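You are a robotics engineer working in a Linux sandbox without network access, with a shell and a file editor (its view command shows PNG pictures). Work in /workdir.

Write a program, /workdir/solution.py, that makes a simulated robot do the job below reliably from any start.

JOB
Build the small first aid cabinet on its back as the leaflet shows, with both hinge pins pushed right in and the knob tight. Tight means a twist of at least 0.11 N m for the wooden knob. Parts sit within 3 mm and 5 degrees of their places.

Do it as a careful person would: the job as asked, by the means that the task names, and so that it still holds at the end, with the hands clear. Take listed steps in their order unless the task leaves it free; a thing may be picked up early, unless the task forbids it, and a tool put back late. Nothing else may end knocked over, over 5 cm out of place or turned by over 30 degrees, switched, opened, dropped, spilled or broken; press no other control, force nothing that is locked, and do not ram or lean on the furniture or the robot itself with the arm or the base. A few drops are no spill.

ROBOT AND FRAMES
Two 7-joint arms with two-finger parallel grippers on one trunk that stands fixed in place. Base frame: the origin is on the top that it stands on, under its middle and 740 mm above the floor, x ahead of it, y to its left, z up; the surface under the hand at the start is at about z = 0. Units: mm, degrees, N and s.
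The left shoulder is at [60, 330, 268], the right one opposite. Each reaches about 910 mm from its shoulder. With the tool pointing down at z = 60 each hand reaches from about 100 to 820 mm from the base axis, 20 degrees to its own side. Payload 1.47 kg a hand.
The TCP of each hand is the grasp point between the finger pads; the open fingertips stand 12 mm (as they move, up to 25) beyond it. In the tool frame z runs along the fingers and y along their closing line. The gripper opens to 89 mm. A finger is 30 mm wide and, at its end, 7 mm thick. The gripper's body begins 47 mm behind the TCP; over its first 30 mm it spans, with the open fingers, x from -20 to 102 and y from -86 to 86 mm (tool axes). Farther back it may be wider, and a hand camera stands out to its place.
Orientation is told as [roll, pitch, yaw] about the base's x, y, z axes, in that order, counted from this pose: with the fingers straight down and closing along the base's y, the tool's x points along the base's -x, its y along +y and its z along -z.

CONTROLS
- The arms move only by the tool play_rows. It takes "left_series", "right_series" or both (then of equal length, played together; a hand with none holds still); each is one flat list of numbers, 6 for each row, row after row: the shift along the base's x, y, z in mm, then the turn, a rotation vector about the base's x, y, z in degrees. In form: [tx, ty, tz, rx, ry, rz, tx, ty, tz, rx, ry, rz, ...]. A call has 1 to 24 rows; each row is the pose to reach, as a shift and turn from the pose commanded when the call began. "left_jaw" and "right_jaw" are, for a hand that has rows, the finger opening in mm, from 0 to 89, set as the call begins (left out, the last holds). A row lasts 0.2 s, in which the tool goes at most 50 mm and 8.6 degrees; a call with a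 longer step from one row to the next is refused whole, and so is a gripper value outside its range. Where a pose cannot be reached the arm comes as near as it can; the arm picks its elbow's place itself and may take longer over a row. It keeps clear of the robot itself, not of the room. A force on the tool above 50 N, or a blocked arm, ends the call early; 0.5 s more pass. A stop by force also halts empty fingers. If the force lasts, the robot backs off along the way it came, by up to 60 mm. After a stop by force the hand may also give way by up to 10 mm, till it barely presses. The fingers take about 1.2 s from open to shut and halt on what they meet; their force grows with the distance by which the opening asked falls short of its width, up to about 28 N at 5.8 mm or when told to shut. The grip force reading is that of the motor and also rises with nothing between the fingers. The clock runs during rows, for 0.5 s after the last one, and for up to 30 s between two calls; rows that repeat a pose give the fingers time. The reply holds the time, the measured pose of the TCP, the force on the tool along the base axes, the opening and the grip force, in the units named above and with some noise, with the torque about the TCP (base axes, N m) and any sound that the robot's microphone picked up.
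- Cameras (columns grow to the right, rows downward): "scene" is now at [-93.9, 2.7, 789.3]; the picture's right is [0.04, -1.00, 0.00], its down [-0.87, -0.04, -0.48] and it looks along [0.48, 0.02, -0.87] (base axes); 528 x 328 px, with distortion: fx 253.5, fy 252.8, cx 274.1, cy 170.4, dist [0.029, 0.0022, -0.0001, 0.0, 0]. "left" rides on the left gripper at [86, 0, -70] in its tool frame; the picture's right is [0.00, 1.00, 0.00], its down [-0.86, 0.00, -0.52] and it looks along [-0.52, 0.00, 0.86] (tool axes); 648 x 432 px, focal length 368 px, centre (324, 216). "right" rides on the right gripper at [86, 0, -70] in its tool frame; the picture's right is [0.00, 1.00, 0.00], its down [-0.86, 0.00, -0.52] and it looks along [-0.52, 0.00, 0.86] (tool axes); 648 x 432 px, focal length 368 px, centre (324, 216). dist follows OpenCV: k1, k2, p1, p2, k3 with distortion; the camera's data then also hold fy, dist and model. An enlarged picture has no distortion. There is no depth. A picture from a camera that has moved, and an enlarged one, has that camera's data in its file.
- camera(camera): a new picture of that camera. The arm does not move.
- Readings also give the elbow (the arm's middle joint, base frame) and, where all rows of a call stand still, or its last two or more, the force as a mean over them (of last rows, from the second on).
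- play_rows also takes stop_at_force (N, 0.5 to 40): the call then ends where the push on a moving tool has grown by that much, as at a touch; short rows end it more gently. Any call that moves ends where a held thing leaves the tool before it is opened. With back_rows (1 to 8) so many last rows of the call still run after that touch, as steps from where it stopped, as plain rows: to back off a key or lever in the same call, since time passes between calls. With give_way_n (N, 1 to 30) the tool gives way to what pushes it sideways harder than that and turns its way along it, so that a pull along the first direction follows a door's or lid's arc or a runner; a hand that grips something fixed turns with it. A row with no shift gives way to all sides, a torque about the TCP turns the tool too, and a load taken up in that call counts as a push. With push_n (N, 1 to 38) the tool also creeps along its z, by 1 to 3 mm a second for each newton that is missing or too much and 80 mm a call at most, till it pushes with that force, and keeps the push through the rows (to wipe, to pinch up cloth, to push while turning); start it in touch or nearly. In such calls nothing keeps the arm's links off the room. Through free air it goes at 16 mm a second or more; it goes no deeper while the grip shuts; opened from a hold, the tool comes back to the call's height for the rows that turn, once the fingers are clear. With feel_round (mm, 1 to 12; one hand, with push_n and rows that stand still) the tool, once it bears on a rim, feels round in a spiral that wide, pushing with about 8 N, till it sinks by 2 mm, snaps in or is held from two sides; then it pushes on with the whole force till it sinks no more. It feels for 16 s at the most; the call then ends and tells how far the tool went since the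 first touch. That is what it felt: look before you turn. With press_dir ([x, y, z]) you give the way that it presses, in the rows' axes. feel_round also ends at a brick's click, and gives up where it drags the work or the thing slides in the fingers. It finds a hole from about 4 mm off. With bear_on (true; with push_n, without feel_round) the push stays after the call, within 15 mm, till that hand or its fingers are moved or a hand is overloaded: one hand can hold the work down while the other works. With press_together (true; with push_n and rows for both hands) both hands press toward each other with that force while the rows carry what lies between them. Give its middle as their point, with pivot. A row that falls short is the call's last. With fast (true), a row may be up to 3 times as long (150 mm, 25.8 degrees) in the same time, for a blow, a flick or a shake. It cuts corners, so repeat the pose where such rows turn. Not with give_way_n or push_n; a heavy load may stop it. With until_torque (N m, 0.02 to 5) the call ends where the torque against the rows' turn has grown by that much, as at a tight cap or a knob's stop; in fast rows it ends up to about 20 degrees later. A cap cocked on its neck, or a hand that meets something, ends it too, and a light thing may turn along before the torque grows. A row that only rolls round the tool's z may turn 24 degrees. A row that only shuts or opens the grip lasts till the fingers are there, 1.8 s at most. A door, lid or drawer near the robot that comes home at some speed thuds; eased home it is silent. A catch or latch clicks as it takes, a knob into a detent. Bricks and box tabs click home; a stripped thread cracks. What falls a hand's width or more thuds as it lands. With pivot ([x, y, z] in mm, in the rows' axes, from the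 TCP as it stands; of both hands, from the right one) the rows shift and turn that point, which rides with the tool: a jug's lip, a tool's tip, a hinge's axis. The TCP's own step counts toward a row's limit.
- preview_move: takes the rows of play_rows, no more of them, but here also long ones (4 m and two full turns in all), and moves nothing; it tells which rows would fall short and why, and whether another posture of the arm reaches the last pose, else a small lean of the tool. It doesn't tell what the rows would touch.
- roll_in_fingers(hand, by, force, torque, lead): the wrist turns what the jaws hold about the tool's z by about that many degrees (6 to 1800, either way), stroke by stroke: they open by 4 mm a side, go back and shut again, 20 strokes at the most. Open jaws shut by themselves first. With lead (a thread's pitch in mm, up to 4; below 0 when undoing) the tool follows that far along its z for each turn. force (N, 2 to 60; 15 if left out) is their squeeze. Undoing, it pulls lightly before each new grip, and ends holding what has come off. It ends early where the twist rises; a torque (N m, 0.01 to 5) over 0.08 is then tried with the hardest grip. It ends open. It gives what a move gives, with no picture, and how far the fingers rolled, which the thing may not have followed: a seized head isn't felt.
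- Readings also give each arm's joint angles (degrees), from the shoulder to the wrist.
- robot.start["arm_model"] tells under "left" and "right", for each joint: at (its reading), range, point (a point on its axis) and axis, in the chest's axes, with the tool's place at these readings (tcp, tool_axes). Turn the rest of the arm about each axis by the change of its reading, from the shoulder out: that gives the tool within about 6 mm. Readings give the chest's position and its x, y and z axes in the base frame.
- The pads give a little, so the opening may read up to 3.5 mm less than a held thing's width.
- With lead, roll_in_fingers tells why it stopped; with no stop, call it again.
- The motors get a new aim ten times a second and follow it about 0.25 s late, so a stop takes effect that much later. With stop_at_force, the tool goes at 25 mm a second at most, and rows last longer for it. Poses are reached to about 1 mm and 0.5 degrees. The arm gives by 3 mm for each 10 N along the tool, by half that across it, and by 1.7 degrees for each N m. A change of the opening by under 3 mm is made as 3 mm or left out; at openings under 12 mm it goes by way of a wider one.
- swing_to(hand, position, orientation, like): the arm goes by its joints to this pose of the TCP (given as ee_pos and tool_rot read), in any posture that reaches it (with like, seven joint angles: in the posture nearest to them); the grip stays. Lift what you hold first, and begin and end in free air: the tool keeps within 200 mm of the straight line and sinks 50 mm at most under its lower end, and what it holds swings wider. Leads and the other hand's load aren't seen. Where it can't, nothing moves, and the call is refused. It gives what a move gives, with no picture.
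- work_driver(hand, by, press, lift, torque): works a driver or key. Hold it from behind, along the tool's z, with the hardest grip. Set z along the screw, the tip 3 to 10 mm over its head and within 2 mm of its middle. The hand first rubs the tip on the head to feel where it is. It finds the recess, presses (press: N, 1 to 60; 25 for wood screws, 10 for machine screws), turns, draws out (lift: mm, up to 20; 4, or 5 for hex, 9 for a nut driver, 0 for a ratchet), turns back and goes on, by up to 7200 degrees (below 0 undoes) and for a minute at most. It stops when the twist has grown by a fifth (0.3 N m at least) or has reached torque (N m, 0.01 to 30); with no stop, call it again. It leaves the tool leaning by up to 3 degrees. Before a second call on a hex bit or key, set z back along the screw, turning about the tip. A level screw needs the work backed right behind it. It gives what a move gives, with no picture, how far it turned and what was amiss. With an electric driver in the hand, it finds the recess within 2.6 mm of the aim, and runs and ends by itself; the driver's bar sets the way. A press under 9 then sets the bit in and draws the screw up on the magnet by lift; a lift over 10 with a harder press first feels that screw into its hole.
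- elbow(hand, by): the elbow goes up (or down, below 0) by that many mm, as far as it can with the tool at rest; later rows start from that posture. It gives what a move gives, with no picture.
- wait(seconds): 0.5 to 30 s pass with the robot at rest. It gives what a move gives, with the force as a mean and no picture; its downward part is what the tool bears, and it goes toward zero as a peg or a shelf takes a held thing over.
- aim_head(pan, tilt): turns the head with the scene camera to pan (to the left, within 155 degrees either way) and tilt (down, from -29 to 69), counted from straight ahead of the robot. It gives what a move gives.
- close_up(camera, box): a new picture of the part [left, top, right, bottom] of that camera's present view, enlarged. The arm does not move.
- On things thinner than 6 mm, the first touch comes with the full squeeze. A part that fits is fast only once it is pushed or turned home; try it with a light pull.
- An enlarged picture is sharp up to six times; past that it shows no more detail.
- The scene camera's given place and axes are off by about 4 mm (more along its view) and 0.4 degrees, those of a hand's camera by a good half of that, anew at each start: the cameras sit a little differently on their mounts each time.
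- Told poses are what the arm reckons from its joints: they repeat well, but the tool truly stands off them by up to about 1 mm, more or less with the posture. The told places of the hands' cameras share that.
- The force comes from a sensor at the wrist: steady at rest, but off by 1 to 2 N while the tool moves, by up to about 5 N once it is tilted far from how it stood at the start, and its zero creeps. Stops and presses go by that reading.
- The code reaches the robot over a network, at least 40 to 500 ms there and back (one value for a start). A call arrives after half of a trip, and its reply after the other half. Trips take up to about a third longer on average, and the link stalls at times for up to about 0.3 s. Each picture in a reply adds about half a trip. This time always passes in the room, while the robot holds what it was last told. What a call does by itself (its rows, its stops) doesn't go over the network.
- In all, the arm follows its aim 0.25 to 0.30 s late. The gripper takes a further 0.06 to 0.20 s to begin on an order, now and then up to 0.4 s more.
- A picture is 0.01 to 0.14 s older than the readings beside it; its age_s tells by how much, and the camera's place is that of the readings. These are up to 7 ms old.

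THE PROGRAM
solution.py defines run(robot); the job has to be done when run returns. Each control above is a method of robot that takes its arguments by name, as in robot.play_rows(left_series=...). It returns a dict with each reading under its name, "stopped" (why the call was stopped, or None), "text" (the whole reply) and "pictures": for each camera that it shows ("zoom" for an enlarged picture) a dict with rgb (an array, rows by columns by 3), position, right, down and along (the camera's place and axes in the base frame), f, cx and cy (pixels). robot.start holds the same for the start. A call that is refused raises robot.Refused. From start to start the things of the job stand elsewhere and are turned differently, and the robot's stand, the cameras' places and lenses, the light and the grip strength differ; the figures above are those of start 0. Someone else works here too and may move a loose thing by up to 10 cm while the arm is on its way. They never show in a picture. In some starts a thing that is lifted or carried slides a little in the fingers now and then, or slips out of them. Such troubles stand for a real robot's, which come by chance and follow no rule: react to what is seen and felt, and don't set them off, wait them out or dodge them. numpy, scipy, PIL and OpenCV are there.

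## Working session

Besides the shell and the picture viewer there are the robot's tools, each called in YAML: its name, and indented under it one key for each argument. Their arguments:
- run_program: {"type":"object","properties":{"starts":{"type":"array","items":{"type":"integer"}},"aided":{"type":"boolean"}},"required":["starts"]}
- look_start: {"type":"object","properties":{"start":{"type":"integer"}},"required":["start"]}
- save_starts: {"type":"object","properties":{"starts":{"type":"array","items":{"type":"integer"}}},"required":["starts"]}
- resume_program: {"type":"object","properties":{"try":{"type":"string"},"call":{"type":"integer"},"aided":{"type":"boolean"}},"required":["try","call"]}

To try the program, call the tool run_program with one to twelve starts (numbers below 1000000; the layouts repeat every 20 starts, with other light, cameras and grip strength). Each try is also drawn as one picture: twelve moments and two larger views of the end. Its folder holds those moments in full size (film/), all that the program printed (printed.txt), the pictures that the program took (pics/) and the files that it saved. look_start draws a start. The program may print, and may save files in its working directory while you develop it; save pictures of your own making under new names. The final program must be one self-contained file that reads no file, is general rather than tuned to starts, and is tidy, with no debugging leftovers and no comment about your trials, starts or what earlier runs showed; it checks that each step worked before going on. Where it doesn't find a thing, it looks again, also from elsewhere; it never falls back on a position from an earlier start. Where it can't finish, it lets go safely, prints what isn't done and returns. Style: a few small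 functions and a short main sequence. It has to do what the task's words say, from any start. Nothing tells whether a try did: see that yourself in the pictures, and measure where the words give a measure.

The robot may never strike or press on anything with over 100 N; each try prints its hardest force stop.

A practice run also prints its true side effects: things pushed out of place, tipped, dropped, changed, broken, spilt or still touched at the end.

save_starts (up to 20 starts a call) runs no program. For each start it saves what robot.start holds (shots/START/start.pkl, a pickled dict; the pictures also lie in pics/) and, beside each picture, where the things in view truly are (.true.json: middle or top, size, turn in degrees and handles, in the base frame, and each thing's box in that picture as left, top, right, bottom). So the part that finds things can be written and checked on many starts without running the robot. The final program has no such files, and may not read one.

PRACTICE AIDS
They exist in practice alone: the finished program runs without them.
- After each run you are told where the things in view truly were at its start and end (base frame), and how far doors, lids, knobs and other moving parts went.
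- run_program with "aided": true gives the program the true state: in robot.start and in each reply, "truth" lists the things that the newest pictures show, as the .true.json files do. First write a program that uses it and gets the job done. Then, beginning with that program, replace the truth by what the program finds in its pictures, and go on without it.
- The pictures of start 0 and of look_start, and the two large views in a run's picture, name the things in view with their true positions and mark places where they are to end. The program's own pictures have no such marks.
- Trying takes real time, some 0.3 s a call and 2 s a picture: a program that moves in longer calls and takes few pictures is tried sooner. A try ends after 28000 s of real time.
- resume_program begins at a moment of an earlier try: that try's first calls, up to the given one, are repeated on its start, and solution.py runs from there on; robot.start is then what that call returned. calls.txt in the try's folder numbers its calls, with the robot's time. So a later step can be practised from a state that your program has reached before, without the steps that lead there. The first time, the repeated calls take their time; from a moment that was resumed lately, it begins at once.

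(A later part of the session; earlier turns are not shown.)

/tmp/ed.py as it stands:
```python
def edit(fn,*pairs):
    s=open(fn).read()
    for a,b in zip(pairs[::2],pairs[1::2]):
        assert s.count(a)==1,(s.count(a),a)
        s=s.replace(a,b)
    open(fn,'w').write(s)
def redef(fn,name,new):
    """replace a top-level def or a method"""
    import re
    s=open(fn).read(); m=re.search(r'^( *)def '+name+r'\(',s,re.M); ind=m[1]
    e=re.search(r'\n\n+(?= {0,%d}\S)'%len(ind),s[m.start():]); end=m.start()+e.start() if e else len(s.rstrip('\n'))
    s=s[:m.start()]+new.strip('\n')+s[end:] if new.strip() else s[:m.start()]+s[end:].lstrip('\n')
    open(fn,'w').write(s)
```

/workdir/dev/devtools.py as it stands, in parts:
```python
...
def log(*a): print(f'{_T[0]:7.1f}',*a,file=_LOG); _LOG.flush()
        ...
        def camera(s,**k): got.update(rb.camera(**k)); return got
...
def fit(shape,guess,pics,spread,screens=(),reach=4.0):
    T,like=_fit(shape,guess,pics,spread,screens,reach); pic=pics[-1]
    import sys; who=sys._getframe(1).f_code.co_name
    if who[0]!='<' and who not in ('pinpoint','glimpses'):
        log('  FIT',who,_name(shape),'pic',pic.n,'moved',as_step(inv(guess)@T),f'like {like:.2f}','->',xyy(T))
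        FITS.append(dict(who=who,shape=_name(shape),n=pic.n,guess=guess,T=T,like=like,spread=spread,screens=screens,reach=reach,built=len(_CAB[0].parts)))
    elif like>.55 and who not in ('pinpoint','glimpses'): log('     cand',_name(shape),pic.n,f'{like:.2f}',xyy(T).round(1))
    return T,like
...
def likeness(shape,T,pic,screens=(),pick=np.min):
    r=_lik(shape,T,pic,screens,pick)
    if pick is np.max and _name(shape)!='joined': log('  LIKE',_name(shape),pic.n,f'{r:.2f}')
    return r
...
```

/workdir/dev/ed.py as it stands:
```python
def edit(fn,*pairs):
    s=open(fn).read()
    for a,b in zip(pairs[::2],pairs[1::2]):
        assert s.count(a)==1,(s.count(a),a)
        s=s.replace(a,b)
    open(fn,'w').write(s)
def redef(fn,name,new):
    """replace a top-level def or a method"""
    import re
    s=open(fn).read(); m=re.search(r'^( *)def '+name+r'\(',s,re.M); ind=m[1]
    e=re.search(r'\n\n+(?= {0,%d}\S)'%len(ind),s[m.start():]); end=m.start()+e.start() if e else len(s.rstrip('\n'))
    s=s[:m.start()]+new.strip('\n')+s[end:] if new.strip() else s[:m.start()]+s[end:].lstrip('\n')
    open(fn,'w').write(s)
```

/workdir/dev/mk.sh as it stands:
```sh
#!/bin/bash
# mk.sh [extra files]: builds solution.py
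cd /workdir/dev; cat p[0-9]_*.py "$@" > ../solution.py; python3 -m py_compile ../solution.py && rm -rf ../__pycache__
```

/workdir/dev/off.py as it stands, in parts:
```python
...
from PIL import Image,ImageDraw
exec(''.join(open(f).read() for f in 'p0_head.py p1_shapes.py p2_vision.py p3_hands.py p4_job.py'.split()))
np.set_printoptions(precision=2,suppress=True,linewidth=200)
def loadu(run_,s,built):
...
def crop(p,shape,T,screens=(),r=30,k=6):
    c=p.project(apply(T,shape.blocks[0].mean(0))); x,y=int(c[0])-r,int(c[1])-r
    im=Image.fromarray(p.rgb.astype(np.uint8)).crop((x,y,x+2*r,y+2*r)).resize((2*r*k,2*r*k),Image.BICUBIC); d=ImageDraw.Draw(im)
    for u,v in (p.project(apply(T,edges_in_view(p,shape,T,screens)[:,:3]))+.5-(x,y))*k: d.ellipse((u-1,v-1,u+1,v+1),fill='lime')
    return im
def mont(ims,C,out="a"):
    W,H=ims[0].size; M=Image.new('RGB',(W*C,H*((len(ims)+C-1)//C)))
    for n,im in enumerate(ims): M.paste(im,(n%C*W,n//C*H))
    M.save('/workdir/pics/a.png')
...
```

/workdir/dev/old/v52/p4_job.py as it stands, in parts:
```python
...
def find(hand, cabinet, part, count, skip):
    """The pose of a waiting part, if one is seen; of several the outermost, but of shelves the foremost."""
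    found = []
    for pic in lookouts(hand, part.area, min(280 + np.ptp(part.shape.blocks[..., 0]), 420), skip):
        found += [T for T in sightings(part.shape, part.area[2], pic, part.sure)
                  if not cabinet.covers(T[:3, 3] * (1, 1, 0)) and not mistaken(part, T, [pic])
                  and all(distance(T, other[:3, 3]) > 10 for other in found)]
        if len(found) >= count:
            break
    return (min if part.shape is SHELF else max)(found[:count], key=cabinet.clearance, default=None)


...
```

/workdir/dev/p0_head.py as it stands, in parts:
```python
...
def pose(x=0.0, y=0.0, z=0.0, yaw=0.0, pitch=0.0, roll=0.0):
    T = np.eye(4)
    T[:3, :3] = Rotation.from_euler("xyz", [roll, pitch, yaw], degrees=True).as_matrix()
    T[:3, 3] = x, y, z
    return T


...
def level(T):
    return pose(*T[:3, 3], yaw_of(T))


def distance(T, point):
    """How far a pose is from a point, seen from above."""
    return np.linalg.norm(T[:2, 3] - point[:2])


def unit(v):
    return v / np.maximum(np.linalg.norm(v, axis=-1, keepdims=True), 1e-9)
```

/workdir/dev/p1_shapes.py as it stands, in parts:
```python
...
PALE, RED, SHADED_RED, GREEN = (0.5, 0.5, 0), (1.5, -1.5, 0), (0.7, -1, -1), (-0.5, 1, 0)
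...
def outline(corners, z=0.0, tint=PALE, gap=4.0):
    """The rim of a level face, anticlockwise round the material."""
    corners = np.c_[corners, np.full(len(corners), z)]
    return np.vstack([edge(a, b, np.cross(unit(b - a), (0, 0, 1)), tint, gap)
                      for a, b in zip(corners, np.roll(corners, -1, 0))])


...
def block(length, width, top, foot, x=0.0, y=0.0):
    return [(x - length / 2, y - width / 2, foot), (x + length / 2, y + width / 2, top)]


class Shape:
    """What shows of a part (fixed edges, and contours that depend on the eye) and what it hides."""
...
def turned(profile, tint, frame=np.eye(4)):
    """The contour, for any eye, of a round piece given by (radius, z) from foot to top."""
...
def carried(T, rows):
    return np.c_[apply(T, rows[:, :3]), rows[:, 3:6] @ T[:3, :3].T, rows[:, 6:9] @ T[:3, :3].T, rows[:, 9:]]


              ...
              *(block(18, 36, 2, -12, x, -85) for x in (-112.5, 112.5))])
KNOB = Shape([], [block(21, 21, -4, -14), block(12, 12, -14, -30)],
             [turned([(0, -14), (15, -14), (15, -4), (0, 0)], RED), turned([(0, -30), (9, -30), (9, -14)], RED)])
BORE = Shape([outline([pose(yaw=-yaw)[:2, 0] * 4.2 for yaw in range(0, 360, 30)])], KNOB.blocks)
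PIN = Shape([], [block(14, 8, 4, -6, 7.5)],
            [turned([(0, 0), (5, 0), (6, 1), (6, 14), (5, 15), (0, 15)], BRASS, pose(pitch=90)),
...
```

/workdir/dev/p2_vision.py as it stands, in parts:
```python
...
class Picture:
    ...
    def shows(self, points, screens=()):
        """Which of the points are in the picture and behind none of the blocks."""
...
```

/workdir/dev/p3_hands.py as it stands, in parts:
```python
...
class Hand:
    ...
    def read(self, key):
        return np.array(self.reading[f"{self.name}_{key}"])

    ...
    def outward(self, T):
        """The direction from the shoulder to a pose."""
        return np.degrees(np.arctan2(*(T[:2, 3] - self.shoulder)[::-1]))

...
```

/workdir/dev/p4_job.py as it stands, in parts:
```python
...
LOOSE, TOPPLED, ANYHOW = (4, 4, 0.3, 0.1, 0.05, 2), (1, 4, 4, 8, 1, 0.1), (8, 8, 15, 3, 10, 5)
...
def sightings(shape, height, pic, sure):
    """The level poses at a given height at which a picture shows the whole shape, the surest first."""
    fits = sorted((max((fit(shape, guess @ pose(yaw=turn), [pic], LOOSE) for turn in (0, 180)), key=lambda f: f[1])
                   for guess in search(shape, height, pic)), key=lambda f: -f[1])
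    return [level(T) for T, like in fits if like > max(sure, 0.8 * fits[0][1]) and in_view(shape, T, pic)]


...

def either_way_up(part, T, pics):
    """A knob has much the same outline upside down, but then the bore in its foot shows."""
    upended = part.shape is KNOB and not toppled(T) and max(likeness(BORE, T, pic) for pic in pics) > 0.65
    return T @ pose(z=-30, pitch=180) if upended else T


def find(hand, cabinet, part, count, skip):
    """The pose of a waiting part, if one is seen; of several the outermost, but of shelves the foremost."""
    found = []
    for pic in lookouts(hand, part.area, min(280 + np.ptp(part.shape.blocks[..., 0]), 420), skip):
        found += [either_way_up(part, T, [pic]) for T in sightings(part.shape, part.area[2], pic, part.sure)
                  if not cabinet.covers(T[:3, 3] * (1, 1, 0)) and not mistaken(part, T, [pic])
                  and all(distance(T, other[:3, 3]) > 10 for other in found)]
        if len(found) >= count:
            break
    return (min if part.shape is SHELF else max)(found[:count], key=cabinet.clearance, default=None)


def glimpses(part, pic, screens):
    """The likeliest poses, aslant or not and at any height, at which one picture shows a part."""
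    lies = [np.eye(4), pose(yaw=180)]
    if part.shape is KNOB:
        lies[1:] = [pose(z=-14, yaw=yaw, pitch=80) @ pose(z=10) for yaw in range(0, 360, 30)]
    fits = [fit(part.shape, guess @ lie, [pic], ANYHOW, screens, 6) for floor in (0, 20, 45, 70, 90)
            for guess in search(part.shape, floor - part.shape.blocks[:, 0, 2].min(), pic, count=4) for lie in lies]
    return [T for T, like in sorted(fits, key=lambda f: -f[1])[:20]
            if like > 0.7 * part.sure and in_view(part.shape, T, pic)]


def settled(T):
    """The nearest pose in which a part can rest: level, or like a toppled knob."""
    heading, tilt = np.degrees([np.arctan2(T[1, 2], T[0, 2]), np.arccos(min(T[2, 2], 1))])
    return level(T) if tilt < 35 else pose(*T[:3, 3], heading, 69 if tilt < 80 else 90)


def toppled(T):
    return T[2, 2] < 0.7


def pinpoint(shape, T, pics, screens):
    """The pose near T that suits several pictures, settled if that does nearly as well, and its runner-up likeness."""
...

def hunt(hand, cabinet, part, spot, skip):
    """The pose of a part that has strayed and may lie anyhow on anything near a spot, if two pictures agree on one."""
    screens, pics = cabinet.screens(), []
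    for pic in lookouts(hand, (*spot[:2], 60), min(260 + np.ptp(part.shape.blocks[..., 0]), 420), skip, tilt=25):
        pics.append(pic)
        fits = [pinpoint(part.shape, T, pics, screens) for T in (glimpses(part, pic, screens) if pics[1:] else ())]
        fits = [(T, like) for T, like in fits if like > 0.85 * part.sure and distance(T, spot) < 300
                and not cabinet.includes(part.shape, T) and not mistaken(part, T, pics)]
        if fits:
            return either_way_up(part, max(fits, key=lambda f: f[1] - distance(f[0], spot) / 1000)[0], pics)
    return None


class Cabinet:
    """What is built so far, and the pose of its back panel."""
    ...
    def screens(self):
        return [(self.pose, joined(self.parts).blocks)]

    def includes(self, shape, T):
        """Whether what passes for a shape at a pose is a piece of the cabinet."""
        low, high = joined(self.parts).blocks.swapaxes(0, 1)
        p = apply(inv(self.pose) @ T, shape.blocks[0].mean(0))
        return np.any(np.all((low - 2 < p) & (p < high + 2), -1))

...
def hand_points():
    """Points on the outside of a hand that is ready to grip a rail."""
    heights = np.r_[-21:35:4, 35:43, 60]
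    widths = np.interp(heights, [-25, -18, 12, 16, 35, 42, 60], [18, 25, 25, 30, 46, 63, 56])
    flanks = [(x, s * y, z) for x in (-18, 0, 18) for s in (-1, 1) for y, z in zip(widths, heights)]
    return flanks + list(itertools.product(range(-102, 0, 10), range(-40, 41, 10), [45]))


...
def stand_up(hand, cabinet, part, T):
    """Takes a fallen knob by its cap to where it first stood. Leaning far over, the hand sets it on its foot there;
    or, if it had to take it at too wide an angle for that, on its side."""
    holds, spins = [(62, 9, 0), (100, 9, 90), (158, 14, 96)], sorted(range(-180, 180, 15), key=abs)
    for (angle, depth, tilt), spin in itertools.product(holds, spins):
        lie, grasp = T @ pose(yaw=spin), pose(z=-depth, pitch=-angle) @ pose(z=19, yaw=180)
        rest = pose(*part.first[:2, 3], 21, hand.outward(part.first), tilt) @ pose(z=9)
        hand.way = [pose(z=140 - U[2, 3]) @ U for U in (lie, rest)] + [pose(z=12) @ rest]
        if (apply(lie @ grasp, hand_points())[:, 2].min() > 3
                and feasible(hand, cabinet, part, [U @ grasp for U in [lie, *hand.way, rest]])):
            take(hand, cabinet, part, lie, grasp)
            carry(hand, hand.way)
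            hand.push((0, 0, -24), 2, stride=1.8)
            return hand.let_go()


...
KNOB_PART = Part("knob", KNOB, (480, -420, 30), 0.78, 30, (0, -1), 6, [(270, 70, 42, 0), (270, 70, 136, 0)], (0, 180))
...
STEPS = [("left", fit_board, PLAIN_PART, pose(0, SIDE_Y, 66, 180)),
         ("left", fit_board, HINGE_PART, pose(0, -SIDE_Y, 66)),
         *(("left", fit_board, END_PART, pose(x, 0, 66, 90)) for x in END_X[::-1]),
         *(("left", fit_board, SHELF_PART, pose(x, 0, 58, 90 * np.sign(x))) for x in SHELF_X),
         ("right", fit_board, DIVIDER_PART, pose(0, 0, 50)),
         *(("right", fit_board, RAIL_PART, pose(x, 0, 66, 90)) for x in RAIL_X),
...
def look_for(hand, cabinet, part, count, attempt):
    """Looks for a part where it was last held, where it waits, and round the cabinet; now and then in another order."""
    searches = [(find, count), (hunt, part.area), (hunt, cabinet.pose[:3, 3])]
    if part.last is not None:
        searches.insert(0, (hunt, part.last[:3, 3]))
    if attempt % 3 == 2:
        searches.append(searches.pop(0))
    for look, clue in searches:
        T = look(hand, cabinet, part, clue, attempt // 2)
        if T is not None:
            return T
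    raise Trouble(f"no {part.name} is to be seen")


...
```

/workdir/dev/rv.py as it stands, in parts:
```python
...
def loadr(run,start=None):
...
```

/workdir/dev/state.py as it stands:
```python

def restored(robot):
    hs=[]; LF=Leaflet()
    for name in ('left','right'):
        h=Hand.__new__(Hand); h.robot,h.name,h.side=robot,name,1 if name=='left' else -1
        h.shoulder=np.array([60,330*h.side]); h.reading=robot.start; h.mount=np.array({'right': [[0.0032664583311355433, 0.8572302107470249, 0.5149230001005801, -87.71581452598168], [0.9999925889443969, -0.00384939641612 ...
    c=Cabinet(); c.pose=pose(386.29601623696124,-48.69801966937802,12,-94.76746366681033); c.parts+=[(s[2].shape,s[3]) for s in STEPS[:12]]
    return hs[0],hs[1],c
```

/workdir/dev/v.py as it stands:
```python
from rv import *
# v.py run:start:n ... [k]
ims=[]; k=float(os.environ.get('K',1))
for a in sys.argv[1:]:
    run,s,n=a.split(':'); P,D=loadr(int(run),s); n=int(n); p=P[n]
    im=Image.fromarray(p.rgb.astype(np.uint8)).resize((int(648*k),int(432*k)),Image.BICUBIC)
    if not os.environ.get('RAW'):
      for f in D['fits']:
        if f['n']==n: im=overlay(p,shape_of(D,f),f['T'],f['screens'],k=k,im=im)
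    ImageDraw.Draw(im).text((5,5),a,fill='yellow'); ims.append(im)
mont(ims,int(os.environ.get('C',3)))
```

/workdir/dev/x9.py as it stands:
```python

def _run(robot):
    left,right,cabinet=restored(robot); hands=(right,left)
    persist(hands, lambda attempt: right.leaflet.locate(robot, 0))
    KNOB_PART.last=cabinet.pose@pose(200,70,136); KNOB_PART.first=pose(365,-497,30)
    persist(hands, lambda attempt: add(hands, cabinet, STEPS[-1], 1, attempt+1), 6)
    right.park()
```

```bash
cd /workdir/dev; cat > t_.py <<'E'
from rv import *
P,D=loadr(60,211)
c=Cabinet(); c.parts+=[(s[2].shape,s[3]) for s in STEPS[:12]]; c.pose=pose(385,-51,12,-94); sc=c.screens()
T=pose(442.2,-215.8,30); U=T@pose(z=-30,pitch=180); ims=[]
for n in (1,2,8,9,11,12,13,16,18,19):
    p=P[n]; ims.append(crop(p,KNOB,U,sc,r=30,k=4))
    print(n,p.camera[:3,3].round(),[round(float(x),2) for x in (likeness(KNOB,T,p,sc),likeness(KNOB,U,p,sc),likeness(BORE,T,p),fit(BORE,pose(443,-213.9,30),[p],LOOSE,reach=3)[1])])
mont(ims,5)
E
python3 t_.py
```

```text
1 [ 439. -135.  316.] [0.04, 0.51, 0.79, 0.96]
2 [ 558. -253.  315.] [0.16, 0.77, 0.9, 0.96]
8 [ 559. -253.  314.] [0.17, 0.8, 0.95, 0.96]
9 [ 439. -245.  315.] [0.95, 0.76, 0.27, 0.0]
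11 [ 440. -244.  316.] [0.96, 0.7, 0.34, 0.0]
12 [439. -26. 315.] [0.0, 0.0, 0.06, 0.05]
13 [ 460. -371.  315.] [0.5, 0.73, 0.95, 0.96]
16 [ 480. -257.  327.] [0.82, 0.49, 0.54, 0.96]
18 [441. -25. 315.] [0.0, 0.0, 0.04, 0.05]
19 [ 461. -370.  316.] [0.49, 0.71, 0.96, 0.96]
```

View /workdir/pics/a.png

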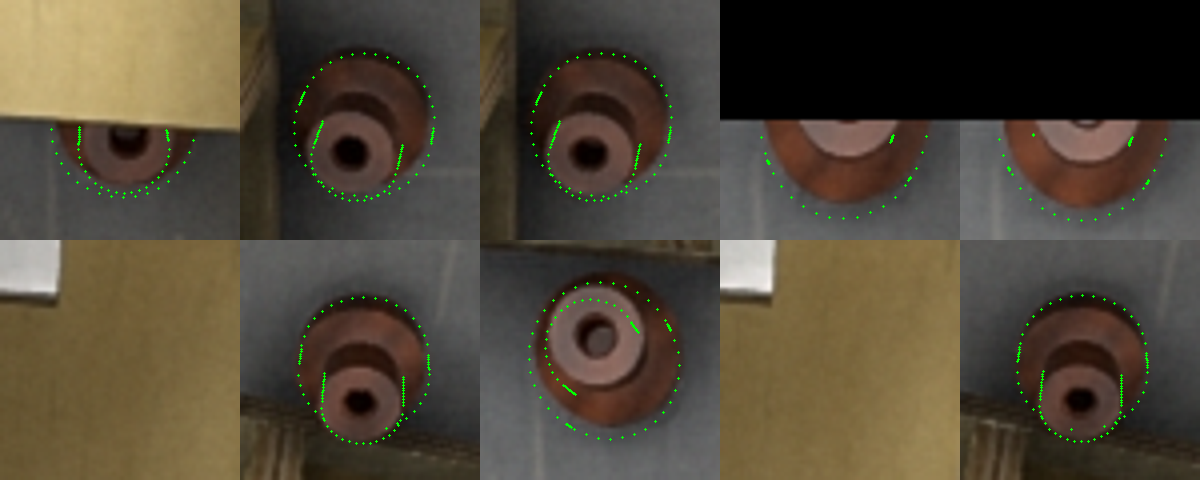

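```bash
cd /workdir/dev; cat > /tmp/e.py <<'E'
from ed import *
edit('p1_shapes.py',
'''BORE = Shape([outline([pose(yaw=-yaw)[:2, 0] * 4.2 for yaw in range(0, 360, 30)])], KNOB.blocks)
''','',
'''KNOB = Shape([], [block(21, 21, -4, -14), block(12, 12, -14, -30)],
             [turned([(0, -14), (15, -14), (15, -4), (0, 0)], RED), turned([(0, -30), (9, -30), (9, -14)], RED)])
''','''BORE = Shape([outline([4.2 * pose(yaw=-yaw)[:2, 0] for yaw in range(0, 360, 20)])], [block(12, 12, 0, -16)])
UPENDED = pose(z=-30, pitch=180)
KNOB = Shape([], [block(21, 21, -4, -14), block(12, 12, -14, -30)],
             [turned([(0, -14), (15, -14), (15, -4), (0, 0)], RED), turned([(0, -30), (9, -30), (9, -14)], RED),
              lambda eye: carried(UPENDED, BORE.edges if unit(eye)[2] < -0.5 else BORE.edges[:0])])
''')
edit('p4_job.py',
'''    """A knob has much the same outline upside down, but then the bore in its foot shows."""
    upended = part.shape is KNOB and not toppled(T) and max(likeness(BORE, T, pic) for pic in pics) > 0.65
    return T @ pose(z=-30, pitch=180) if upended else T
''','''    """From above a knob has much the same outline upside down, but then the bore in its foot shows."""
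    if part.shape is KNOB and not toppled(T) and max(fit(BORE, T, [pic], LOOSE, reach=3)[1] for pic in pics) > 0.8:
        return T @ UPENDED
    return T
''',
'''        lies[1:] = [pose(z=-14, yaw=yaw, pitch=80) @ pose(z=10) for yaw in range(0, 360, 30)]
''','''        lies[1:] = [pose(z=12) @ UPENDED, *(pose(0, 0, -14, yaw, 80) @ pose(z=10) for yaw in range(0, 360, 30))]
''',
'''np.arccos(min(T[2, 2], 1))])
    return level(T) if tilt < 35 else pose(*T[:3, 3], heading, 69 if tilt < 80 else 90)
''','''np.arccos(np.clip(T[2, 2], -1, 1))])
    return level(T) if tilt < 35 else pose(*T[:3, 3], heading, min((69, 90, 180), key=lambda rest: abs(rest - tilt)))
''',
'''    flanks = [(x, s * y, z) for x in (-18, 0, 18) for s''','''    flanks = [(x * (15 if z < 12 else 18), s * y, z) for x in (-1, 0, 1) for s''')
E
PYTHONPATH=/tmp python3 /tmp/e.py; cat > t_.py <<'E'
from rv import *
import time
def hunt_(pics,sc,spot,c):
    fits=[pinpoint(KNOB,T,pics,sc) for T in glimpses(KNOB_PART,pics[-1],sc)]
    fits=[(T,l) for T,l in fits if l>0.85*.78 and distance(T,spot)<300 and not c.includes(KNOB,T)]
    o=[]
    for T,l in sorted(fits,key=lambda f:-f[1]+distance(f[0],spot)/1000):
        T=either_way_up(KNOB_PART,T,pics); k=round(np.degrees(np.arccos(np.clip(T[2,2],-1,1))))
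        if k not in [x[0] for x in o]: o.append((k,round(float(l),2),T[:3,3].round(1).tolist()))
    return o
c=Cabinet(); c.parts+=[(s[2].shape,s[3]) for s in STEPS[:12]]
if sys.argv[1]=='a':
  P,D=loadr(60,211); c.pose=pose(385,-51,12,-94); sc=c.screens()
  for ns in (1,2),(8,9),(11,12,13),(18,19),(8,13),(13,16),(16,2),(1,19):
    print(ns,hunt_([P[n] for n in ns],sc,np.array([440,-220]),c))
  P,c=loadu(58,217,12); c.pose=pose(387,-57,12,-93); sc=c.screens()
  print(217,hunt_([P(-37),P(-36)],sc,np.array([440,-270]),c))
else:
  for r,s in (42,31),(45,111),(40,31):
    P,D=loadr(r,s); L=open(f'/workdir/runs/{r:03d}_start{s}/log.txt').read().split('\n'); cur=None; k=0
    f=[f for f in D['fits'] if f['who']=='refit'][-1]; c.pose=level(f['T']); sc=c.screens()
    for l in L:
        if '>> hunt' in l and 'knob' in l: cur=[]
        if ' PIC ' in l and cur is not None: cur.append(int(l.split()[2]))
        if 'HUNTED knob' in l and cur and 'None' not in l and k<3:
            k+=1; t=[x for x in D['pics'][cur[-1]]['truth'] if 'wooden knob' in x['name']][0]
            print(r,s,cur,t['centre'],t['tilt'],hunt_([P[n] for n in cur],sc,np.array(t['centre']),c)); cur=None
  out=[]
  for d in sorted(glob.glob('/workdir/runs/0[45]*_start*/dump.pkl')):
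    r,s=d.split('/')[-2].split('_start'); P,D=loadr(int(r),s)
    F=[f for f in D['fits'] if f['who']=='straddle' and f['shape']=='KNOB']
    if not F or toppled(F[0]['T']): continue
    f=F[0]; T=level(f['T']); T[2,3]=30
    out.append((r+'_'+s,[round(float(fit(BORE,T,[P[n]],LOOSE,reach=3)[1]),2) for n in (f['n']-1,f['n'])]))
  print(len(out),sorted(out,key=lambda o:-max(o[1]))[:12])
E
python3 t_.py a > /tmp/a.txt 2>&1 & python3 t_.py b; wait; cat /tmp/a.txt
```

```text
42 31 [12, 13] [433.0, -537.0, 13.0] 69 [(69, 0.89, [446.3, -544.1, 20.0]), (0, 0.7, [436.7, -538.0, 30.0])]
41 [('040_30', [0.49, 0.31]), ('043_40', [0.49, 0.33]), ('040_29', [0.19, 0.46]), ('057_86', [0.28, 0.46]), ('055_76', [0.27, 0.43]), ('057_91', [0.43, 0.18]), ('040_31', [0.42, 0.29]), ('040_33', [0.42, 0.42]), ('043_32', [0.31, 0.42]), ('052_70', [0.42, 0.15]), ('051_110', [0.41, 0.2]), ('052_60', [0.41, 0.08])]
(1, 2) [(180, 1.04, [442.0, -214.9, 0.0]), (69, 0.7, [447.0, -225.0, 22.2])]
(8, 9) []
(11, 12, 13) [(180, 0.99, [443.0, -213.9, 0.0])]
(18, 19) []
(8, 13) [(180, 1.02, [443.1, -215.3, 0.0]), (69, 0.81, [448.6, -222.4, 15.0])]
(13, 16) [(180, 0.97, [442.7, -212.9, 0.0]), (69, 0.69, [441.7, -221.0, 10.2])]
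(16, 2) [(180, 0.97, [442.9, -213.9, 0.0]), (90, 0.7, [457.1, -216.9, 2.9])]
(1, 19) [(180, 1.02, [442.2, -212.7, 0.0])]
217 [(180, 0.99, [423.9, -276.1, 0.0])]
```

```bash
cd /workdir/dev; python3 res2.py 58 211 12 >/dev/null; ./mk.sh devtools.py state.py x9.py
```

```text
(no output)
```

resume_program:
  try: "058_start211"
  call: 819
  aided: true

```text
start 211: the program ran to its end; ended at 1551 s after 133 calls; force stops 0; side effects: none; picture: runs/061_start211/film.png
truly, at the start (base frame, mm): cabinet back panel middle [386.0, -49.0, 6.0], turned -95.0 degrees; hinge side middle [337.0, 201.0, 47.0], turned -167.0 degrees; plain side middle [348.0, 152.0, 41.0], turned -167.0 degrees; end board middle [300.0, 367.0, 46.0], turned -77.0 degrees; grooved shelf middle [319.0, 281.0, 42.0], turned -77.0 degrees; end board middle [310.0, 324.0, 46.0], turned -77.0 degrees; grooved shelf middle [329.0, 238.0, 42.0], turned -77.0 degrees; divider middle [241.0, -483.0, 30.0], turned 12.0 degrees; guard rail middle [191.0, 9.0, 6.0], turned 19.0 degrees; guard rail middle [162.0, -207.0, 6.0], turned -18.0 degrees; guard rail middle [250.0, -52.0, 6.0], turned 1.0 degrees; glazed cabinet door middle [366.0, -327.0, 30.0], turned 178.0 degrees; wooden knob middle [365.0, -497.0, 15.0], turned -84.0 degrees; door rest middle [366.0, -334.0, 9.0], turned -2.0 degrees; leaflet middle [629.0, -80.0, 133.0], turned -90.0 degrees; board stand middle [324.0, 259.0, 15.0], turned -77.0 degrees
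truly, at the end (base frame, mm): cabinet back panel middle [385.0, -51.0, 6.0], turned -94.0 degrees; hinge side middle [296.0, -45.0, 46.0], turned -94.0 degrees; plain side middle [468.0, -56.0, 40.0], turned 86.0 degrees; end board middle [377.0, -176.0, 45.0], turned -94.0 degrees; grooved shelf middle [382.0, -92.0, 41.0], turned 86.0 degrees; grooved shelf middle [389.0, -9.0, 41.0], turned -94.0 degrees; divider middle [386.0, -50.0, 37.0], turned 86.0 degrees; guard rail middle [386.0, -35.0, 72.0], turned 86.0 degrees; guard rail middle [392.0, 49.0, 72.0], turned -94.0 degrees; guard rail middle [380.0, -118.0, 72.0], turned -94.0 degrees; glazed cabinet door middle [378.0, -51.0, 90.0], turned -94.0 degrees; wooden knob middle [443.0, -215.0, 15.0], turned 8.0 degrees; door rest middle [366.0, -334.0, 9.0], turned -2.0 degrees; red knob middle [305.0, 465.0, 16.0], turned -90.0 degrees; long glazing bead middle [380.0, 550.0, 9.0], turned 0.0 degrees; first aid sign middle [230.0, 540.0, 6.0], turned 180.0 degrees
1368 TROUBLE the knob has fallen over
1409 TROUBLE the knob has fallen over
1435 TROUBLE the knob has fallen over
1481 TROUBLE the knob has fallen over
1518 TROUBLE the knob has fallen over
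1544 TROUBLE the knob has fallen over
1544 TROUBLE the knob has fallen over
CRASH Trouble(Trouble('the knob has fallen over'))
end 1543.7 20 pics
```

```bash
cd /workdir/dev; ./lg 61 211 0 1600 "HUNT|>>|PREV|no reach|ROOM|TROUBLE|FIT" | cut -c1-260 | uniq | head -30
```

```text
 1354.1 >> hunt right knob
 1367.5 HUNTED knob [441.4 -214.4 0. -180. 0. -134.6] truth [([443.0, -215.0, 15.0], 8.0, 180)]
 1367.5 >> stand_up right knob
 1367.5 TROUBLE the knob has fallen over
 1387.5 >> find right knob
 1409.0 >> stand_up right knob
 1409.0 PREVIEW 11 right hand would fall short: row 9, 10, 11 (row 9: the arm would meet the robot's body; short by 14.0 mm and 5.0 degrees; no clear posture reaches the last pose from here; it does with the to
 1409.0 no reach right [442.34 -222.26 31.59 0. -22. 83.56]
 1409.0 TROUBLE the knob has fallen over
 1419.5 >> hunt right knob
 1435.3 HUNTED knob [447.3 -224. 18. -0. 69. -68.7] truth [([443.0, -215.0, 15.0], 8.0, 180)]
 1435.3 >> stand_up right knob
 1435.3 TROUBLE the knob has fallen over
 1451.6 >> hunt right knob
 1481.2 HUNTED knob [442.4 -213.4 0. 180. 0. 26.2] truth [([443.0, -215.0, 15.0], 8.0, 180)]
 1481.2 >> stand_up right knob
 1481.2 PREVIEW 8 right hand would fall short: row 6, 7, 8 (row 6: the arm would meet the robot's body; short by 13.0 mm and 5.0 degrees; no clear posture reaches the last pose from here; it does with the tool 
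 1481.2 no reach right [441.97 -220.51 31.62 0. -22. 86.17]
 1481.2 TROUBLE the knob has fallen over
 1504.2 >> find right knob
 1517.8 >> stand_up right knob
 1517.8 PREVIEW 11 right hand would fall short: row 9, 10, 11 (row 9: the arm would meet the robot's body; short by 14.0 mm and 5.0 degrees; no clear posture reaches the last pose from here; it does with the to
 1517.8 no reach right [443.88 -222.9 31.57 0. -22. 88.13]
 1517.8 TROUBLE the knob has fallen over
 1528.6 >> hunt right knob
 1543.7 HUNTED knob [437.5 -230.6 30.9 0. 69. -132.8] truth [([443.0, -215.0, 15.0], 8.0, 180)]
 1543.7 >> stand_up right knob
 1543.7 PREVIEW 10 right hand would fall short: row 9, 10 (row 9: joint 5 at its end (1 is at the shoulder); short by 69.0 mm and 0.0 degrees; no clear posture reaches the last pose from here; it does with the 
 1543.7 no reach right [447.27 -232.47 44.42 27.89 -3.62 33.55]
 1543.7 PREVIEW 10 right hand would fall short: row 9, 10 (row 9: joint 5 at its end (1 is at the shoulder); short by 69.0 mm and 0.0 degrees; no clear posture reaches the last pose from here; it does with the 
```

```bash
cd /workdir/dev; cat > /tmp/e.py <<'E'
from ed import *
edit('p4_job.py',
'''    for (angle, depth, tilt), spin in itertools.product(holds, spins):
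''','''    for (angle, depth, tilt), swing, spin in itertools.product(holds, (0, 50, -50), spins):
''',
'''hand.outward(part.first), tilt)''','''hand.outward(part.first) + swing, tilt)''',
'''range(-180, 180, 15), key=abs)''','''range(-180, 180, 10), key=abs)''',
'''        fits = [(T, like) for T, like in fits if like > 0.85 * part.sure and distance(T, spot) < 300
''','''        sure = part.sure * np.interp(len(pics), (2, 4), (1.05, 0.85))
        fits = [(T, like) for T, like in fits if like > sure and distance(T, spot) < 300
''')
E
PYTHONPATH=/tmp python3 /tmp/e.py; ./mk.sh devtools.py state.py x9.py
```

```text
(no output)
```

resume_program:
  try: "058_start211"
  call: 819
  aided: true

```text
start 211: the program ran to its end; ended at 2175 s after 353 calls; force stops 0; side effects: none; picture: runs/062_start211/film.png
truly, at the start (base frame, mm): cabinet back panel middle [386.0, -49.0, 6.0], turned -95.0 degrees; hinge side middle [337.0, 201.0, 47.0], turned -167.0 degrees; plain side middle [348.0, 152.0, 41.0], turned -167.0 degrees; end board middle [300.0, 367.0, 46.0], turned -77.0 degrees; grooved shelf middle [319.0, 281.0, 42.0], turned -77.0 degrees; end board middle [310.0, 324.0, 46.0], turned -77.0 degrees; grooved shelf middle [329.0, 238.0, 42.0], turned -77.0 degrees; divider middle [241.0, -483.0, 30.0], turned 12.0 degrees; guard rail middle [191.0, 9.0, 6.0], turned 19.0 degrees; guard rail middle [162.0, -207.0, 6.0], turned -18.0 degrees; guard rail middle [250.0, -52.0, 6.0], turned 1.0 degrees; glazed cabinet door middle [366.0, -327.0, 30.0], turned 178.0 degrees; wooden knob middle [365.0, -497.0, 15.0], turned -84.0 degrees; door rest middle [366.0, -334.0, 9.0], turned -2.0 degrees; leaflet middle [629.0, -80.0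, 133.0], turned -90.0 degrees; board stand middle [324.0, 259.0, 15.0], turned -77.0 degrees
truly, at the end (base frame, mm): cabinet back panel middle [385.0, -51.0, 6.0], turned -94.0 degrees; hinge side middle [296.0, -44.0, 46.0], turned -94.0 degrees; plain side middle [469.0, -56.0, 40.0], turned 86.0 degrees; grooved shelf middle [383.0, -93.0, 41.0], turned 86.0 degrees; grooved shelf middle [389.0, -9.0, 41.0], turned -94.0 degrees; divider middle [386.0, -50.0, 37.0], turned 86.0 degrees; guard rail middle [387.0, -35.0, 72.0], turned 86.0 degrees; guard rail middle [381.0, -118.0, 72.0], turned -94.0 degrees; glazed cabinet door middle [379.0, -52.0, 90.0], turned -94.0 degrees; wooden knob middle [456.0, -58.0, 105.0], turned -163.0 degrees; red knob middle [305.0, 465.0, 16.0], turned -90.0 degrees; long glazing bead middle [380.0, 550.0, 9.0], turned 0.0 degrees; first aid sign middle [230.0, 540.0, 6.0], turned 180.0 degrees; short glazing bead middle [415.0, 505.0, 9.0], turned -90.0 degrees; short glazing bead middle [415.0, 460.0, 9.0], turned -90.0 degrees; long glazing bead middle [380.0, 595.0, 9.0], turned 0.0 degrees
solution.py:692: UserWarning: Gimbal lock detected. Setting third angle to zero since it is not possible to uniquely determine all angles.
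  fits = [pinpoint(part.shape, T, pics, screens) for T in (glimpses(part, pic, screens) if pics[1:] else ())]
1424 TROUBLE the knob has fallen over
1727 TROUBLE the knob does not go in
1813 TROUBLE the knob slipped out of the fingers
1899 TROUBLE the knob has fallen over
end 2173.3 29 pics
```

```bash
cd /workdir/dev; ./lg 62 211 0 2600 "HUNT|>>|TROUBLE|FIT|INHAND|PROBE|ROLL|STOP" | cut -c1-200 | grep -v "touch=2 .*STOP" | uniq | head -70
```

```text
 1354.1 >> hunt right knob
 1367.6 HUNTED knob [441. -214.3 0. 180. 0. -77.] truth [([443.0, -215.0, 15.0], 8.0, 180)]
 1367.6 >> stand_up right knob
 1367.6 >> take right knob
 1381.9 FIT straddle KNOB pic 3 moved [-0.06 2.06 1.19 -0.58 -0.23 -0.] like 0.84 -> [443.03 -214.65 -1.19 179.42 0.23 82.97]
 1423.5 TROUBLE the knob has fallen over
 1440.4 >> find right knob
 1459.5 >> take right knob
 1469.8 FIT straddle KNOB pic 8 moved [-0.86 -1.84 -0.01 0. 0. -0.] like 0.47 -> [361.41 -493.32 30.02 0. 0. 90.]
 1474.0 r n=13 touch=6 goal [361.7 -493.4 29.1 0. 0. 90.2] err [-0.6 0.1 12.9 0.1 0.1 -0.] F [0. 0.2 1.2] M [-0.02 0.05 0.01] w 40.3 q7 60.9 STOP11 by as much as was asked; the commanded pose now lies
 1474.0 TROUBLE the fingers met something beside the knob
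 1474.0 >> take right knob
 1485.3 FIT straddle KNOB pic 9 moved [-3.69 -2.14 0.01 0. -0. -0.] like 0.43 -> [361.72 -496.15 30.04 0. -0. 90.]
 1489.4 r n=13 touch=6 goal [361.1 -496.8 28.6 0.3 0. -89.7] err [0.1 0.77 13.2 -0.1 -0.1 0.] F [0.1 -0.1 1.2] M [0. 0.11 0.02] w 40.3 q7 -119.0 STOP11 by as much as was asked; the commanded pose now 
 1489.4 TROUBLE the fingers met something beside the knob
 1489.4 >> take right knob
 1499.8 FIT straddle KNOB pic 10 moved [-1.98 -2.21 -0. -0. 0. -0.] like 0.41 -> [361.78 -494.44 30.02 -0. 0. 90.]
 1503.7 r n=12 touch=6 goal [360.8 -494.4 28.4 0.3 -0.1 90.] err [0.22 -1.33 13.31 0.1 0.1 -0.] F [0.1 0.4 1.1] M [-0.05 0.08 0.01] w 40.3 q7 61.4 STOP10 by as much as was asked; the commanded pose no
 1503.7 TROUBLE the fingers met something beside the knob
 1503.7 >> take right knob
 1514.1 FIT straddle KNOB pic 11 moved [-3.19 -2.64 0.01 0. -0. 0.] like 0.41 -> [362.22 -495.65 30.03 0. -0. 90.]
 1518.3 r n=13 touch=6 goal [362.8 -495.6 29.2 -0.2 0. -89.9] err [0.2 0.35 12.9 -0.1 -0.1 -0.] F [0.3 0.2 1.9] M [-0.06 0.09 0.02] w 40.3 q7 -117.9 STOP11 by as much as was asked; the commanded pose 
 1518.3 TROUBLE the fingers met something beside the knob
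 1518.3 >> take right knob
 1525.1 FIT straddle KNOB pic 12 moved [-5.15 -2.54 0.03 0. 0. -0.] like 0.93 -> [358.21 -498.04 30.06 0. 0. 50.]
 1564.0 >> insert right
 1566.4 INHAND knob 13 [-6. 1.5 -16.6] tilt 71
 1566.4 FIT refit joined pic 13 moved [1.89 0.38 -0.64 0.02 -0.01 -0.03] like 0.45 -> [385.31 -51.03 11.05 0.02 -0.01 -94.24]
 1645.3 PROBE right knob False 35 [-0.23 0.02 -0.46]
 1650.3 INHAND knob 14 [-7.8 2.3 -15.2] tilt 76
 1650.3 FIT refit joined pic 14 moved [0.35 0.18 -0.58 0.03 -0.02 -0.01] like 0.45 -> [385.46 -51.4 11.11 0.03 -0.02 -94.25]
 1724.0 PROBE right knob False 35 [-0.48 -0.23 0.25]
 1726.6 TROUBLE the knob does not go in
 1763.5 r n=8 touch=5 goal [358.1 -497.8 20. 0. 0. -129.9] err [-0.31 -0.26 7.1 0. 0. 0.] F [0.8 1.2 2.1] M [-0.14 0.11 0.02] w 30.2 q7 -80.5 STOP7 by as much as was asked; the commanded pose now lies
 1779.0 >> hunt right knob
 1793.7 HUNTED knob [360.7 -497.2 15.1 0. 69. 27.4] truth [([348.0, -504.0, 14.0], 109.0, 70)]
 1793.7 >> stand_up right knob
 1793.7 >> take right knob
 1806.8 FIT straddle KNOB pic 18 moved [-1.24 -0.64 -1.34 4.12 0.6 0.] like 0.98 -> [359.5 -498.53 15.74 4.18 69.6 27.48]
 1812.7 TROUBLE the knob slipped out of the fingers
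 1829.4 >> hunt right knob
 1858.5 HUNTED knob [404.3 -483.1 17.1 -0. 69. 15.] truth [([390.0, -488.0, 13.0], 106.0, 69)]
 1858.5 >> stand_up right knob
 1858.5 >> take right knob
 1873.3 FIT straddle KNOB pic 23 moved [-1.31 -0.72 0.41 -0.71 0.89 0.] like 0.98 -> [404.41 -483.77 18.52 -0.72 69.89 15.]
 1898.8 TROUBLE the knob has fallen over
 1915.4 >> find right knob
 1926.7 >> take right knob
 1936.9 FIT straddle KNOB pic 26 moved [-2.02 0.49 0.08 -0. 0. 0.] like 0.98 -> [364.72 -498.58 30.11 -0. 0. 90.]
 1977.3 >> insert right
 1979.8 INHAND knob 27 [0.6 -0.1 -15.5] tilt 0
 1979.8 FIT refit joined pic 27 moved [1.79 -0.05 -0.66 0.02 -0.01 -0.01] like 0.50 -> [385.36 -51.09 10.95 0.02 -0.01 -94.26]
 1997.0 PROBE right knob True 5 [-0.18 0.87 -0.04]
 1998.1 r n=2 touch=8 goal [455.7 -57.2 121.3 -0.1 0. 175.7] err [-0.8 -0.07 4.1 -0. 0.1 0.] F [0. 0.8 2.1] M [-0.11 0.09 0.02] w 29.5 q7 45.5 STOP2 by as much as was asked; the commanded pose now lie
 2061.5 ROLL None [456.0, -57.2, 122.9] 43.9 ['fingers rolled: 1010.0']
 2129.7 ROLL None [455.9, -58.0, 120.1] 43.9 ['fingers rolled: 1010.0']
 2159.3 ROLL the twist at the wrist rose to the torque asked for [456.6, -58.0, 119.4] 43.9 ['fingers rolled: 123.0']
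 2162.3 >> check right knob
 2164.9 FIT refit joined pic 28 moved [0.74 1. -0.54 0.06 -0. -0.16] like 0.58 -> [386.3 -51.9 11.08 0.06 -0. -94.42]
 2164.9 FIT check KNOB pic 28 moved [0.2 0.48 -0.17 0. -0.02 -0.] like 0.88 -> [456.36 -57.79 119.45 0. -0.02 175.58]
```

```bash
cd /workdir/dev; ./lg 62 211 1806 1814 | cut -c1-220; ./lg 62 211 1381 1424 | grep -v ROOM | cut -c1-170; K=0.66 python3 v.py 62:211:3 62:211:18 62:211:23
```

```text
 1806.8 r n=5 goal [379.96 -487.19 92.78 0. -7. -152.59] err [0.1 -0.6 0.01 -0.09 0.1 0.09] F [0.5 1. 1.] M [-0.1 0.05 0.04] w 40.0 q7 -46.2 
 1806.8 PIC 18 right [379.6 -486.7 92.8 -0.1 -6.9 -152.5]
 1806.8 FIT straddle KNOB pic 18 moved [-1.24 -0.64 -1.34 4.12 0.6 0.] like 0.98 -> [359.5 -498.53 15.74 4.18 69.6 27.48]
 1808.3 r n=3 goal [361.5 -499.6 85.93 -1.47 -7.64 -156.24] err [-0.42 0.19 0.33 -0.1 -0.16 0.24] F [0.3 0.9 0.9] M [-0.08 0.03 0.05] w 40.0 q7 -46.0 
 1811.3 r n=12 touch=6 goal [354.74 -501.25 31.71 -1.6 -7.8 -156.] err [0.17 0.28 -0.73 -0.04 0.01 -0.3] F [0.8 0.9 0.9] M [-0.09 0.1 0.05] w 40.0 q7 -43.0 
 1812.7 r n=1 {'right_jaw': 0.0} goal [354.24 -501.26 31.44 -1.47 -7.64 -156.24] err [-0.11 0.44 0.59 -0.14 -0.16 -0.06] F [0.9 1.2 1.3] M [-0.12 0.12 0.05] w 29.9 q7 -43.1 
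 1812.7 TROUBLE the knob slipped out of the fingers
 1381.9 r n=5 goal [434.87 -263.97 84.39 0. -22. 82.97] err [0.9 0.71 -0.68 -0.14 -0. 0.4] F [0.3 0.1 0.4] M [0.01 0.04 0.04] w 39.6 q7 66.8 
 1381.9 PIC 3 right [434.3 -262.8 84.1 -0.3 -22. 83.4]
 1381.9 FIT straddle KNOB pic 3 moved [-0.06 2.06 1.19 -0.58 -0.23 -0.] like 0.84 -> [443.03 -214.65 -1.19 179.42 0.23 82.97]
 1383.2 r n=3 goal [438.85 -241.73 81.53 -0.63 -21.77 83.21] err [-0.39 0.3 0.13 -0.21 -0.23 -0.1] F [0.1 0.1 0.4] M [0.01 0.02 0.02] w 39.6 q7 68.9 
 1386.4 r n=13 touch=6 goal [441.51 -221.92 30.43 -0.8 -22. 83.1] err [-0.14 -0.01 0.14 0. -0. -0.] F [0.1 0.1 0.8] M [0. 0.04 0.03] w 39.6 q7 63.1 
 1387.2 r n=1 {'right_jaw': 0.0} goal [441.86 -221.54 30.45 -0.63 -21.77 83.21] err [0.39 -1.01 -0.01 0.22 0.37 -0.28] F [0.2 0.3 0.6] M [-0.03 0.05 0.03] w 29.5 q7 65.1 
 1393.3 r n=23 touch=15 goal [440.39 -221.05 159.99 -0.03 -21.61 82.96] err [-0.07 0.7 -0.07 -0.01 -0.29 0.4] F [0.3 0.2 0.6] M [0. 0.05 0.04] w 29.5 q7 80.3 
 1394.6 r n=3 touch=15 goal [440.17 -221.03 171.76 0. -21.63 82.97] err [0.24 -0.61 0.06 -0.23 0.23 -0.06] F [-0.1 0.1 0.3] M [0.01 0. 0.01] w 29.5 q7 82.4 
 1400.6 r n=23 touch=4 goal [399.29 -343.44 162.46 -0.12 14.74 133.93] err [0.31 0.54 0.53 0.01 -0.04 0.06] F [0.3 0.4 0.3] M [-0.03 0.04 -0.02] w 29.5 q7 52.5 
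 1407.7 r n=23 touch=4 goal [357.61 -465.99 153.13 -0.03 50.86 -174.96] err [0.51 -0.08 -0.54 0.12 0.14 -0.15] F [0. 0.4 0.7] M [-0.07 0.08 -0.08] w 29.5 q7 -6.2 
 1410.1 r n=8 touch=4 goal [344.57 -504.96 150.03 0. 62.37 -158.7] err [-0.83 0.62 0.3 -0.17 -0.37 0.14] F [0.2 0.4 0.6] M [-0.08 0.08 -0.07] w 29.5 q7 -53.3 
 1417.9 r n=20 touch=4 goal [344.57 -504.96 42.09 0. 62.37 -158.7] err [0.05 -0.12 0.12 0.18 0.23 -0.46] F [0.3 0.3 0.7] M [-0.08 0.11 -0.05] w 29.5 q7 -166.9 
 1420.9 r n=15 touch=2 goal [344.4 -504.9 18.1 -0.7 62.6 -159.7] err [-6.43 0.46 2.82 0.01 -0. 0.05] F [0.6 0.6 1.5] M [-0.11 0.1 -0.09] w 29.5 q7 -169.3 STOP12 by as muc
 1421.9 r n=1 {'right_jaw': 37.5} goal [345. -505.2 25.1 -0.6 62.6 -159.6] err [0.04 -0.04 0.08 0. 0. 0.] F [0.4 0.5 1.2] M [-0.11 0.15 -0.07] w 37.4 q7 -169.3 
 1423.5 r n=5 goal [344.9 -505.2 85.1 -0.6 62.6 -159.6] err [0.68 -0.01 0. 0. 0. 0.] F [0.2 0.3 0.6] M [-0.07 0.08 -0.06] w 37.4 q7 -158.8 
 1423.5 TROUBLE the knob has fallen over
```

View /workdir/pics/a.png

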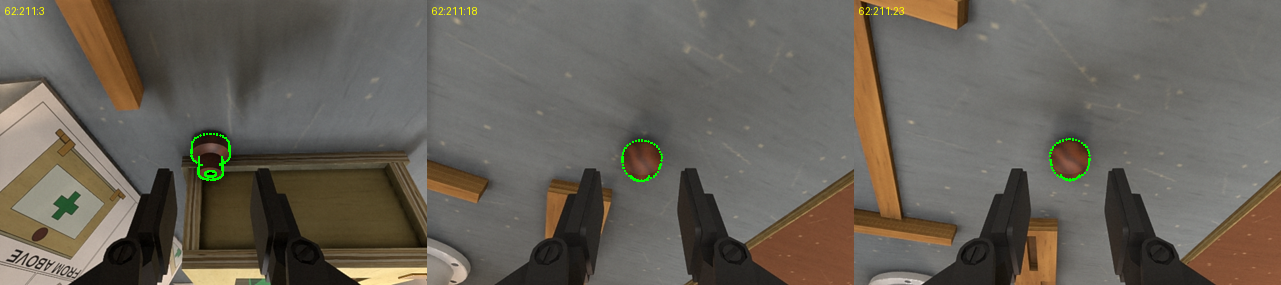

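```bash
cd /workdir/dev; cat > /tmp/e.py <<'E'
from ed import *
edit('p4_job.py',
'''        found += [either_way_up(part, T, [pic]) for T in sightings(''','''        found += [T for T in sightings(''',
'''def either_way_up(part, T, pics):
    """From above a knob has much the same outline upside down, but then the bore in its foot shows."""
    if part.shape is KNOB and not toppled(T) and max(fit(BORE, T, [pic], LOOSE, reach=3)[1] for pic in pics) > 0.8:
        return T @ UPENDED
    return T


''','',
'''def hunt(hand, cabinet, part, spot, skip):''','''def either_way_up(part, T, pics):
    """From above a knob has much the same outline upside down, but then the bore in its foot shows."""
    if part.shape is KNOB and not toppled(T) and max(fit(BORE, T, [pic], LOOSE, reach=3)[1] for pic in pics) > 0.8:
        return T @ UPENDED
    return T


def hunt(hand, cabinet, part, spot, skip):''',
'''    if part.last is not None:
        searches.insert''','''    if part.shape is KNOB and attempt:  # it may have fallen over by now, which a single picture does not tell
        del searches[0]
    if part.last is not None:
        searches.insert''')
E
PYTHONPATH=/tmp python3 /tmp/e.py; python3 res2.py 58 217 12 >/dev/null; sed -i 's/pose(365,-497,30)/pose(514,-501,30)/' x9.py; ./mk.sh devtools.py state.py x9.py
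```

```text
(no output)
```

resume_program:
  try: "058_start217"
  call: 750
  aided: true

```text
start 217: the program ran to its end; ended at 1774 s after 134 calls; force stops 0; side effects: none; picture: runs/063_start217/film.png
truly, at the start (base frame, mm): cabinet back panel middle [385.0, -55.0, 6.0], turned -93.0 degrees; hinge side middle [273.0, 192.0, 47.0], turned 170.0 degrees; plain side middle [264.0, 142.0, 41.0], turned 170.0 degrees; end board middle [302.0, 358.0, 46.0], turned -100.0 degrees; grooved shelf middle [287.0, 272.0, 42.0], turned -100.0 degrees; end board middle [295.0, 315.0, 46.0], turned -100.0 degrees; grooved shelf middle [280.0, 228.0, 42.0], turned -100.0 degrees; divider middle [261.0, -555.0, 30.0], turned -35.0 degrees; guard rail middle [141.0, -16.0, 6.0], turned -15.0 degrees; guard rail middle [174.0, -205.0, 6.0], turned -9.0 degrees; guard rail middle [218.0, -15.0, 6.0], turned 7.0 degrees; glazed cabinet door middle [366.0, -323.0, 30.0], turned -179.0 degrees; wooden knob middle [514.0, -501.0, 15.0], turned -74.0 degrees; leaflet middle [624.0, -84.0, 133.0], turned -89.0 degrees; door rest middle [366.0, -329.0, 9.0], turned 1.0 degrees; board stand middle [283.0, 250.0, 15.0], turned -100.0 degrees
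truly, at the end (base frame, mm): cabinet back panel middle [387.0, -57.0, 6.0], turned -93.0 degrees; hinge side middle [298.0, -53.0, 46.0], turned -93.0 degrees; plain side middle [471.0, -61.0, 40.0], turned 87.0 degrees; end board middle [381.0, -183.0, 45.0], turned -93.0 degrees; grooved shelf middle [386.0, -99.0, 41.0], turned 87.0 degrees; end board middle [394.0, 69.0, 45.0], turned -93.0 degrees; grooved shelf middle [390.0, -15.0, 41.0], turned -93.0 degrees; divider middle [388.0, -57.0, 37.0], turned 87.0 degrees; guard rail middle [392.0, 43.0, 72.0], turned -92.0 degrees; guard rail middle [388.0, -41.0, 72.0], turned -93.0 degrees; guard rail middle [384.0, -125.0, 72.0], turned -93.0 degrees; glazed cabinet door middle [380.0, -58.0, 90.0], turned -93.0 degrees; hinge pin middle [297.0, 76.0, 84.0], turned 86.0 degrees; hinge pin middle [284.0, -181.0, 84.0], turned -92.0 degrees; wooden knob middle [457.0, -62.0, 105.0], turned -19.0 degrees; red knob middle [305.0, 465.0, 16.0], turned -90.0 degrees
solution.py:692: UserWarning: Gimbal lock detected. Setting third angle to zero since it is not possible to uniquely determine all angles.
  fits = [pinpoint(part.shape, T, pics, screens) for T in (glimpses(part, pic, screens) if pics[1:] else ())]
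1414 TROUBLE the knob has fallen over
1494 TROUBLE the knob has fallen over
end 1773.5 14 pics
```

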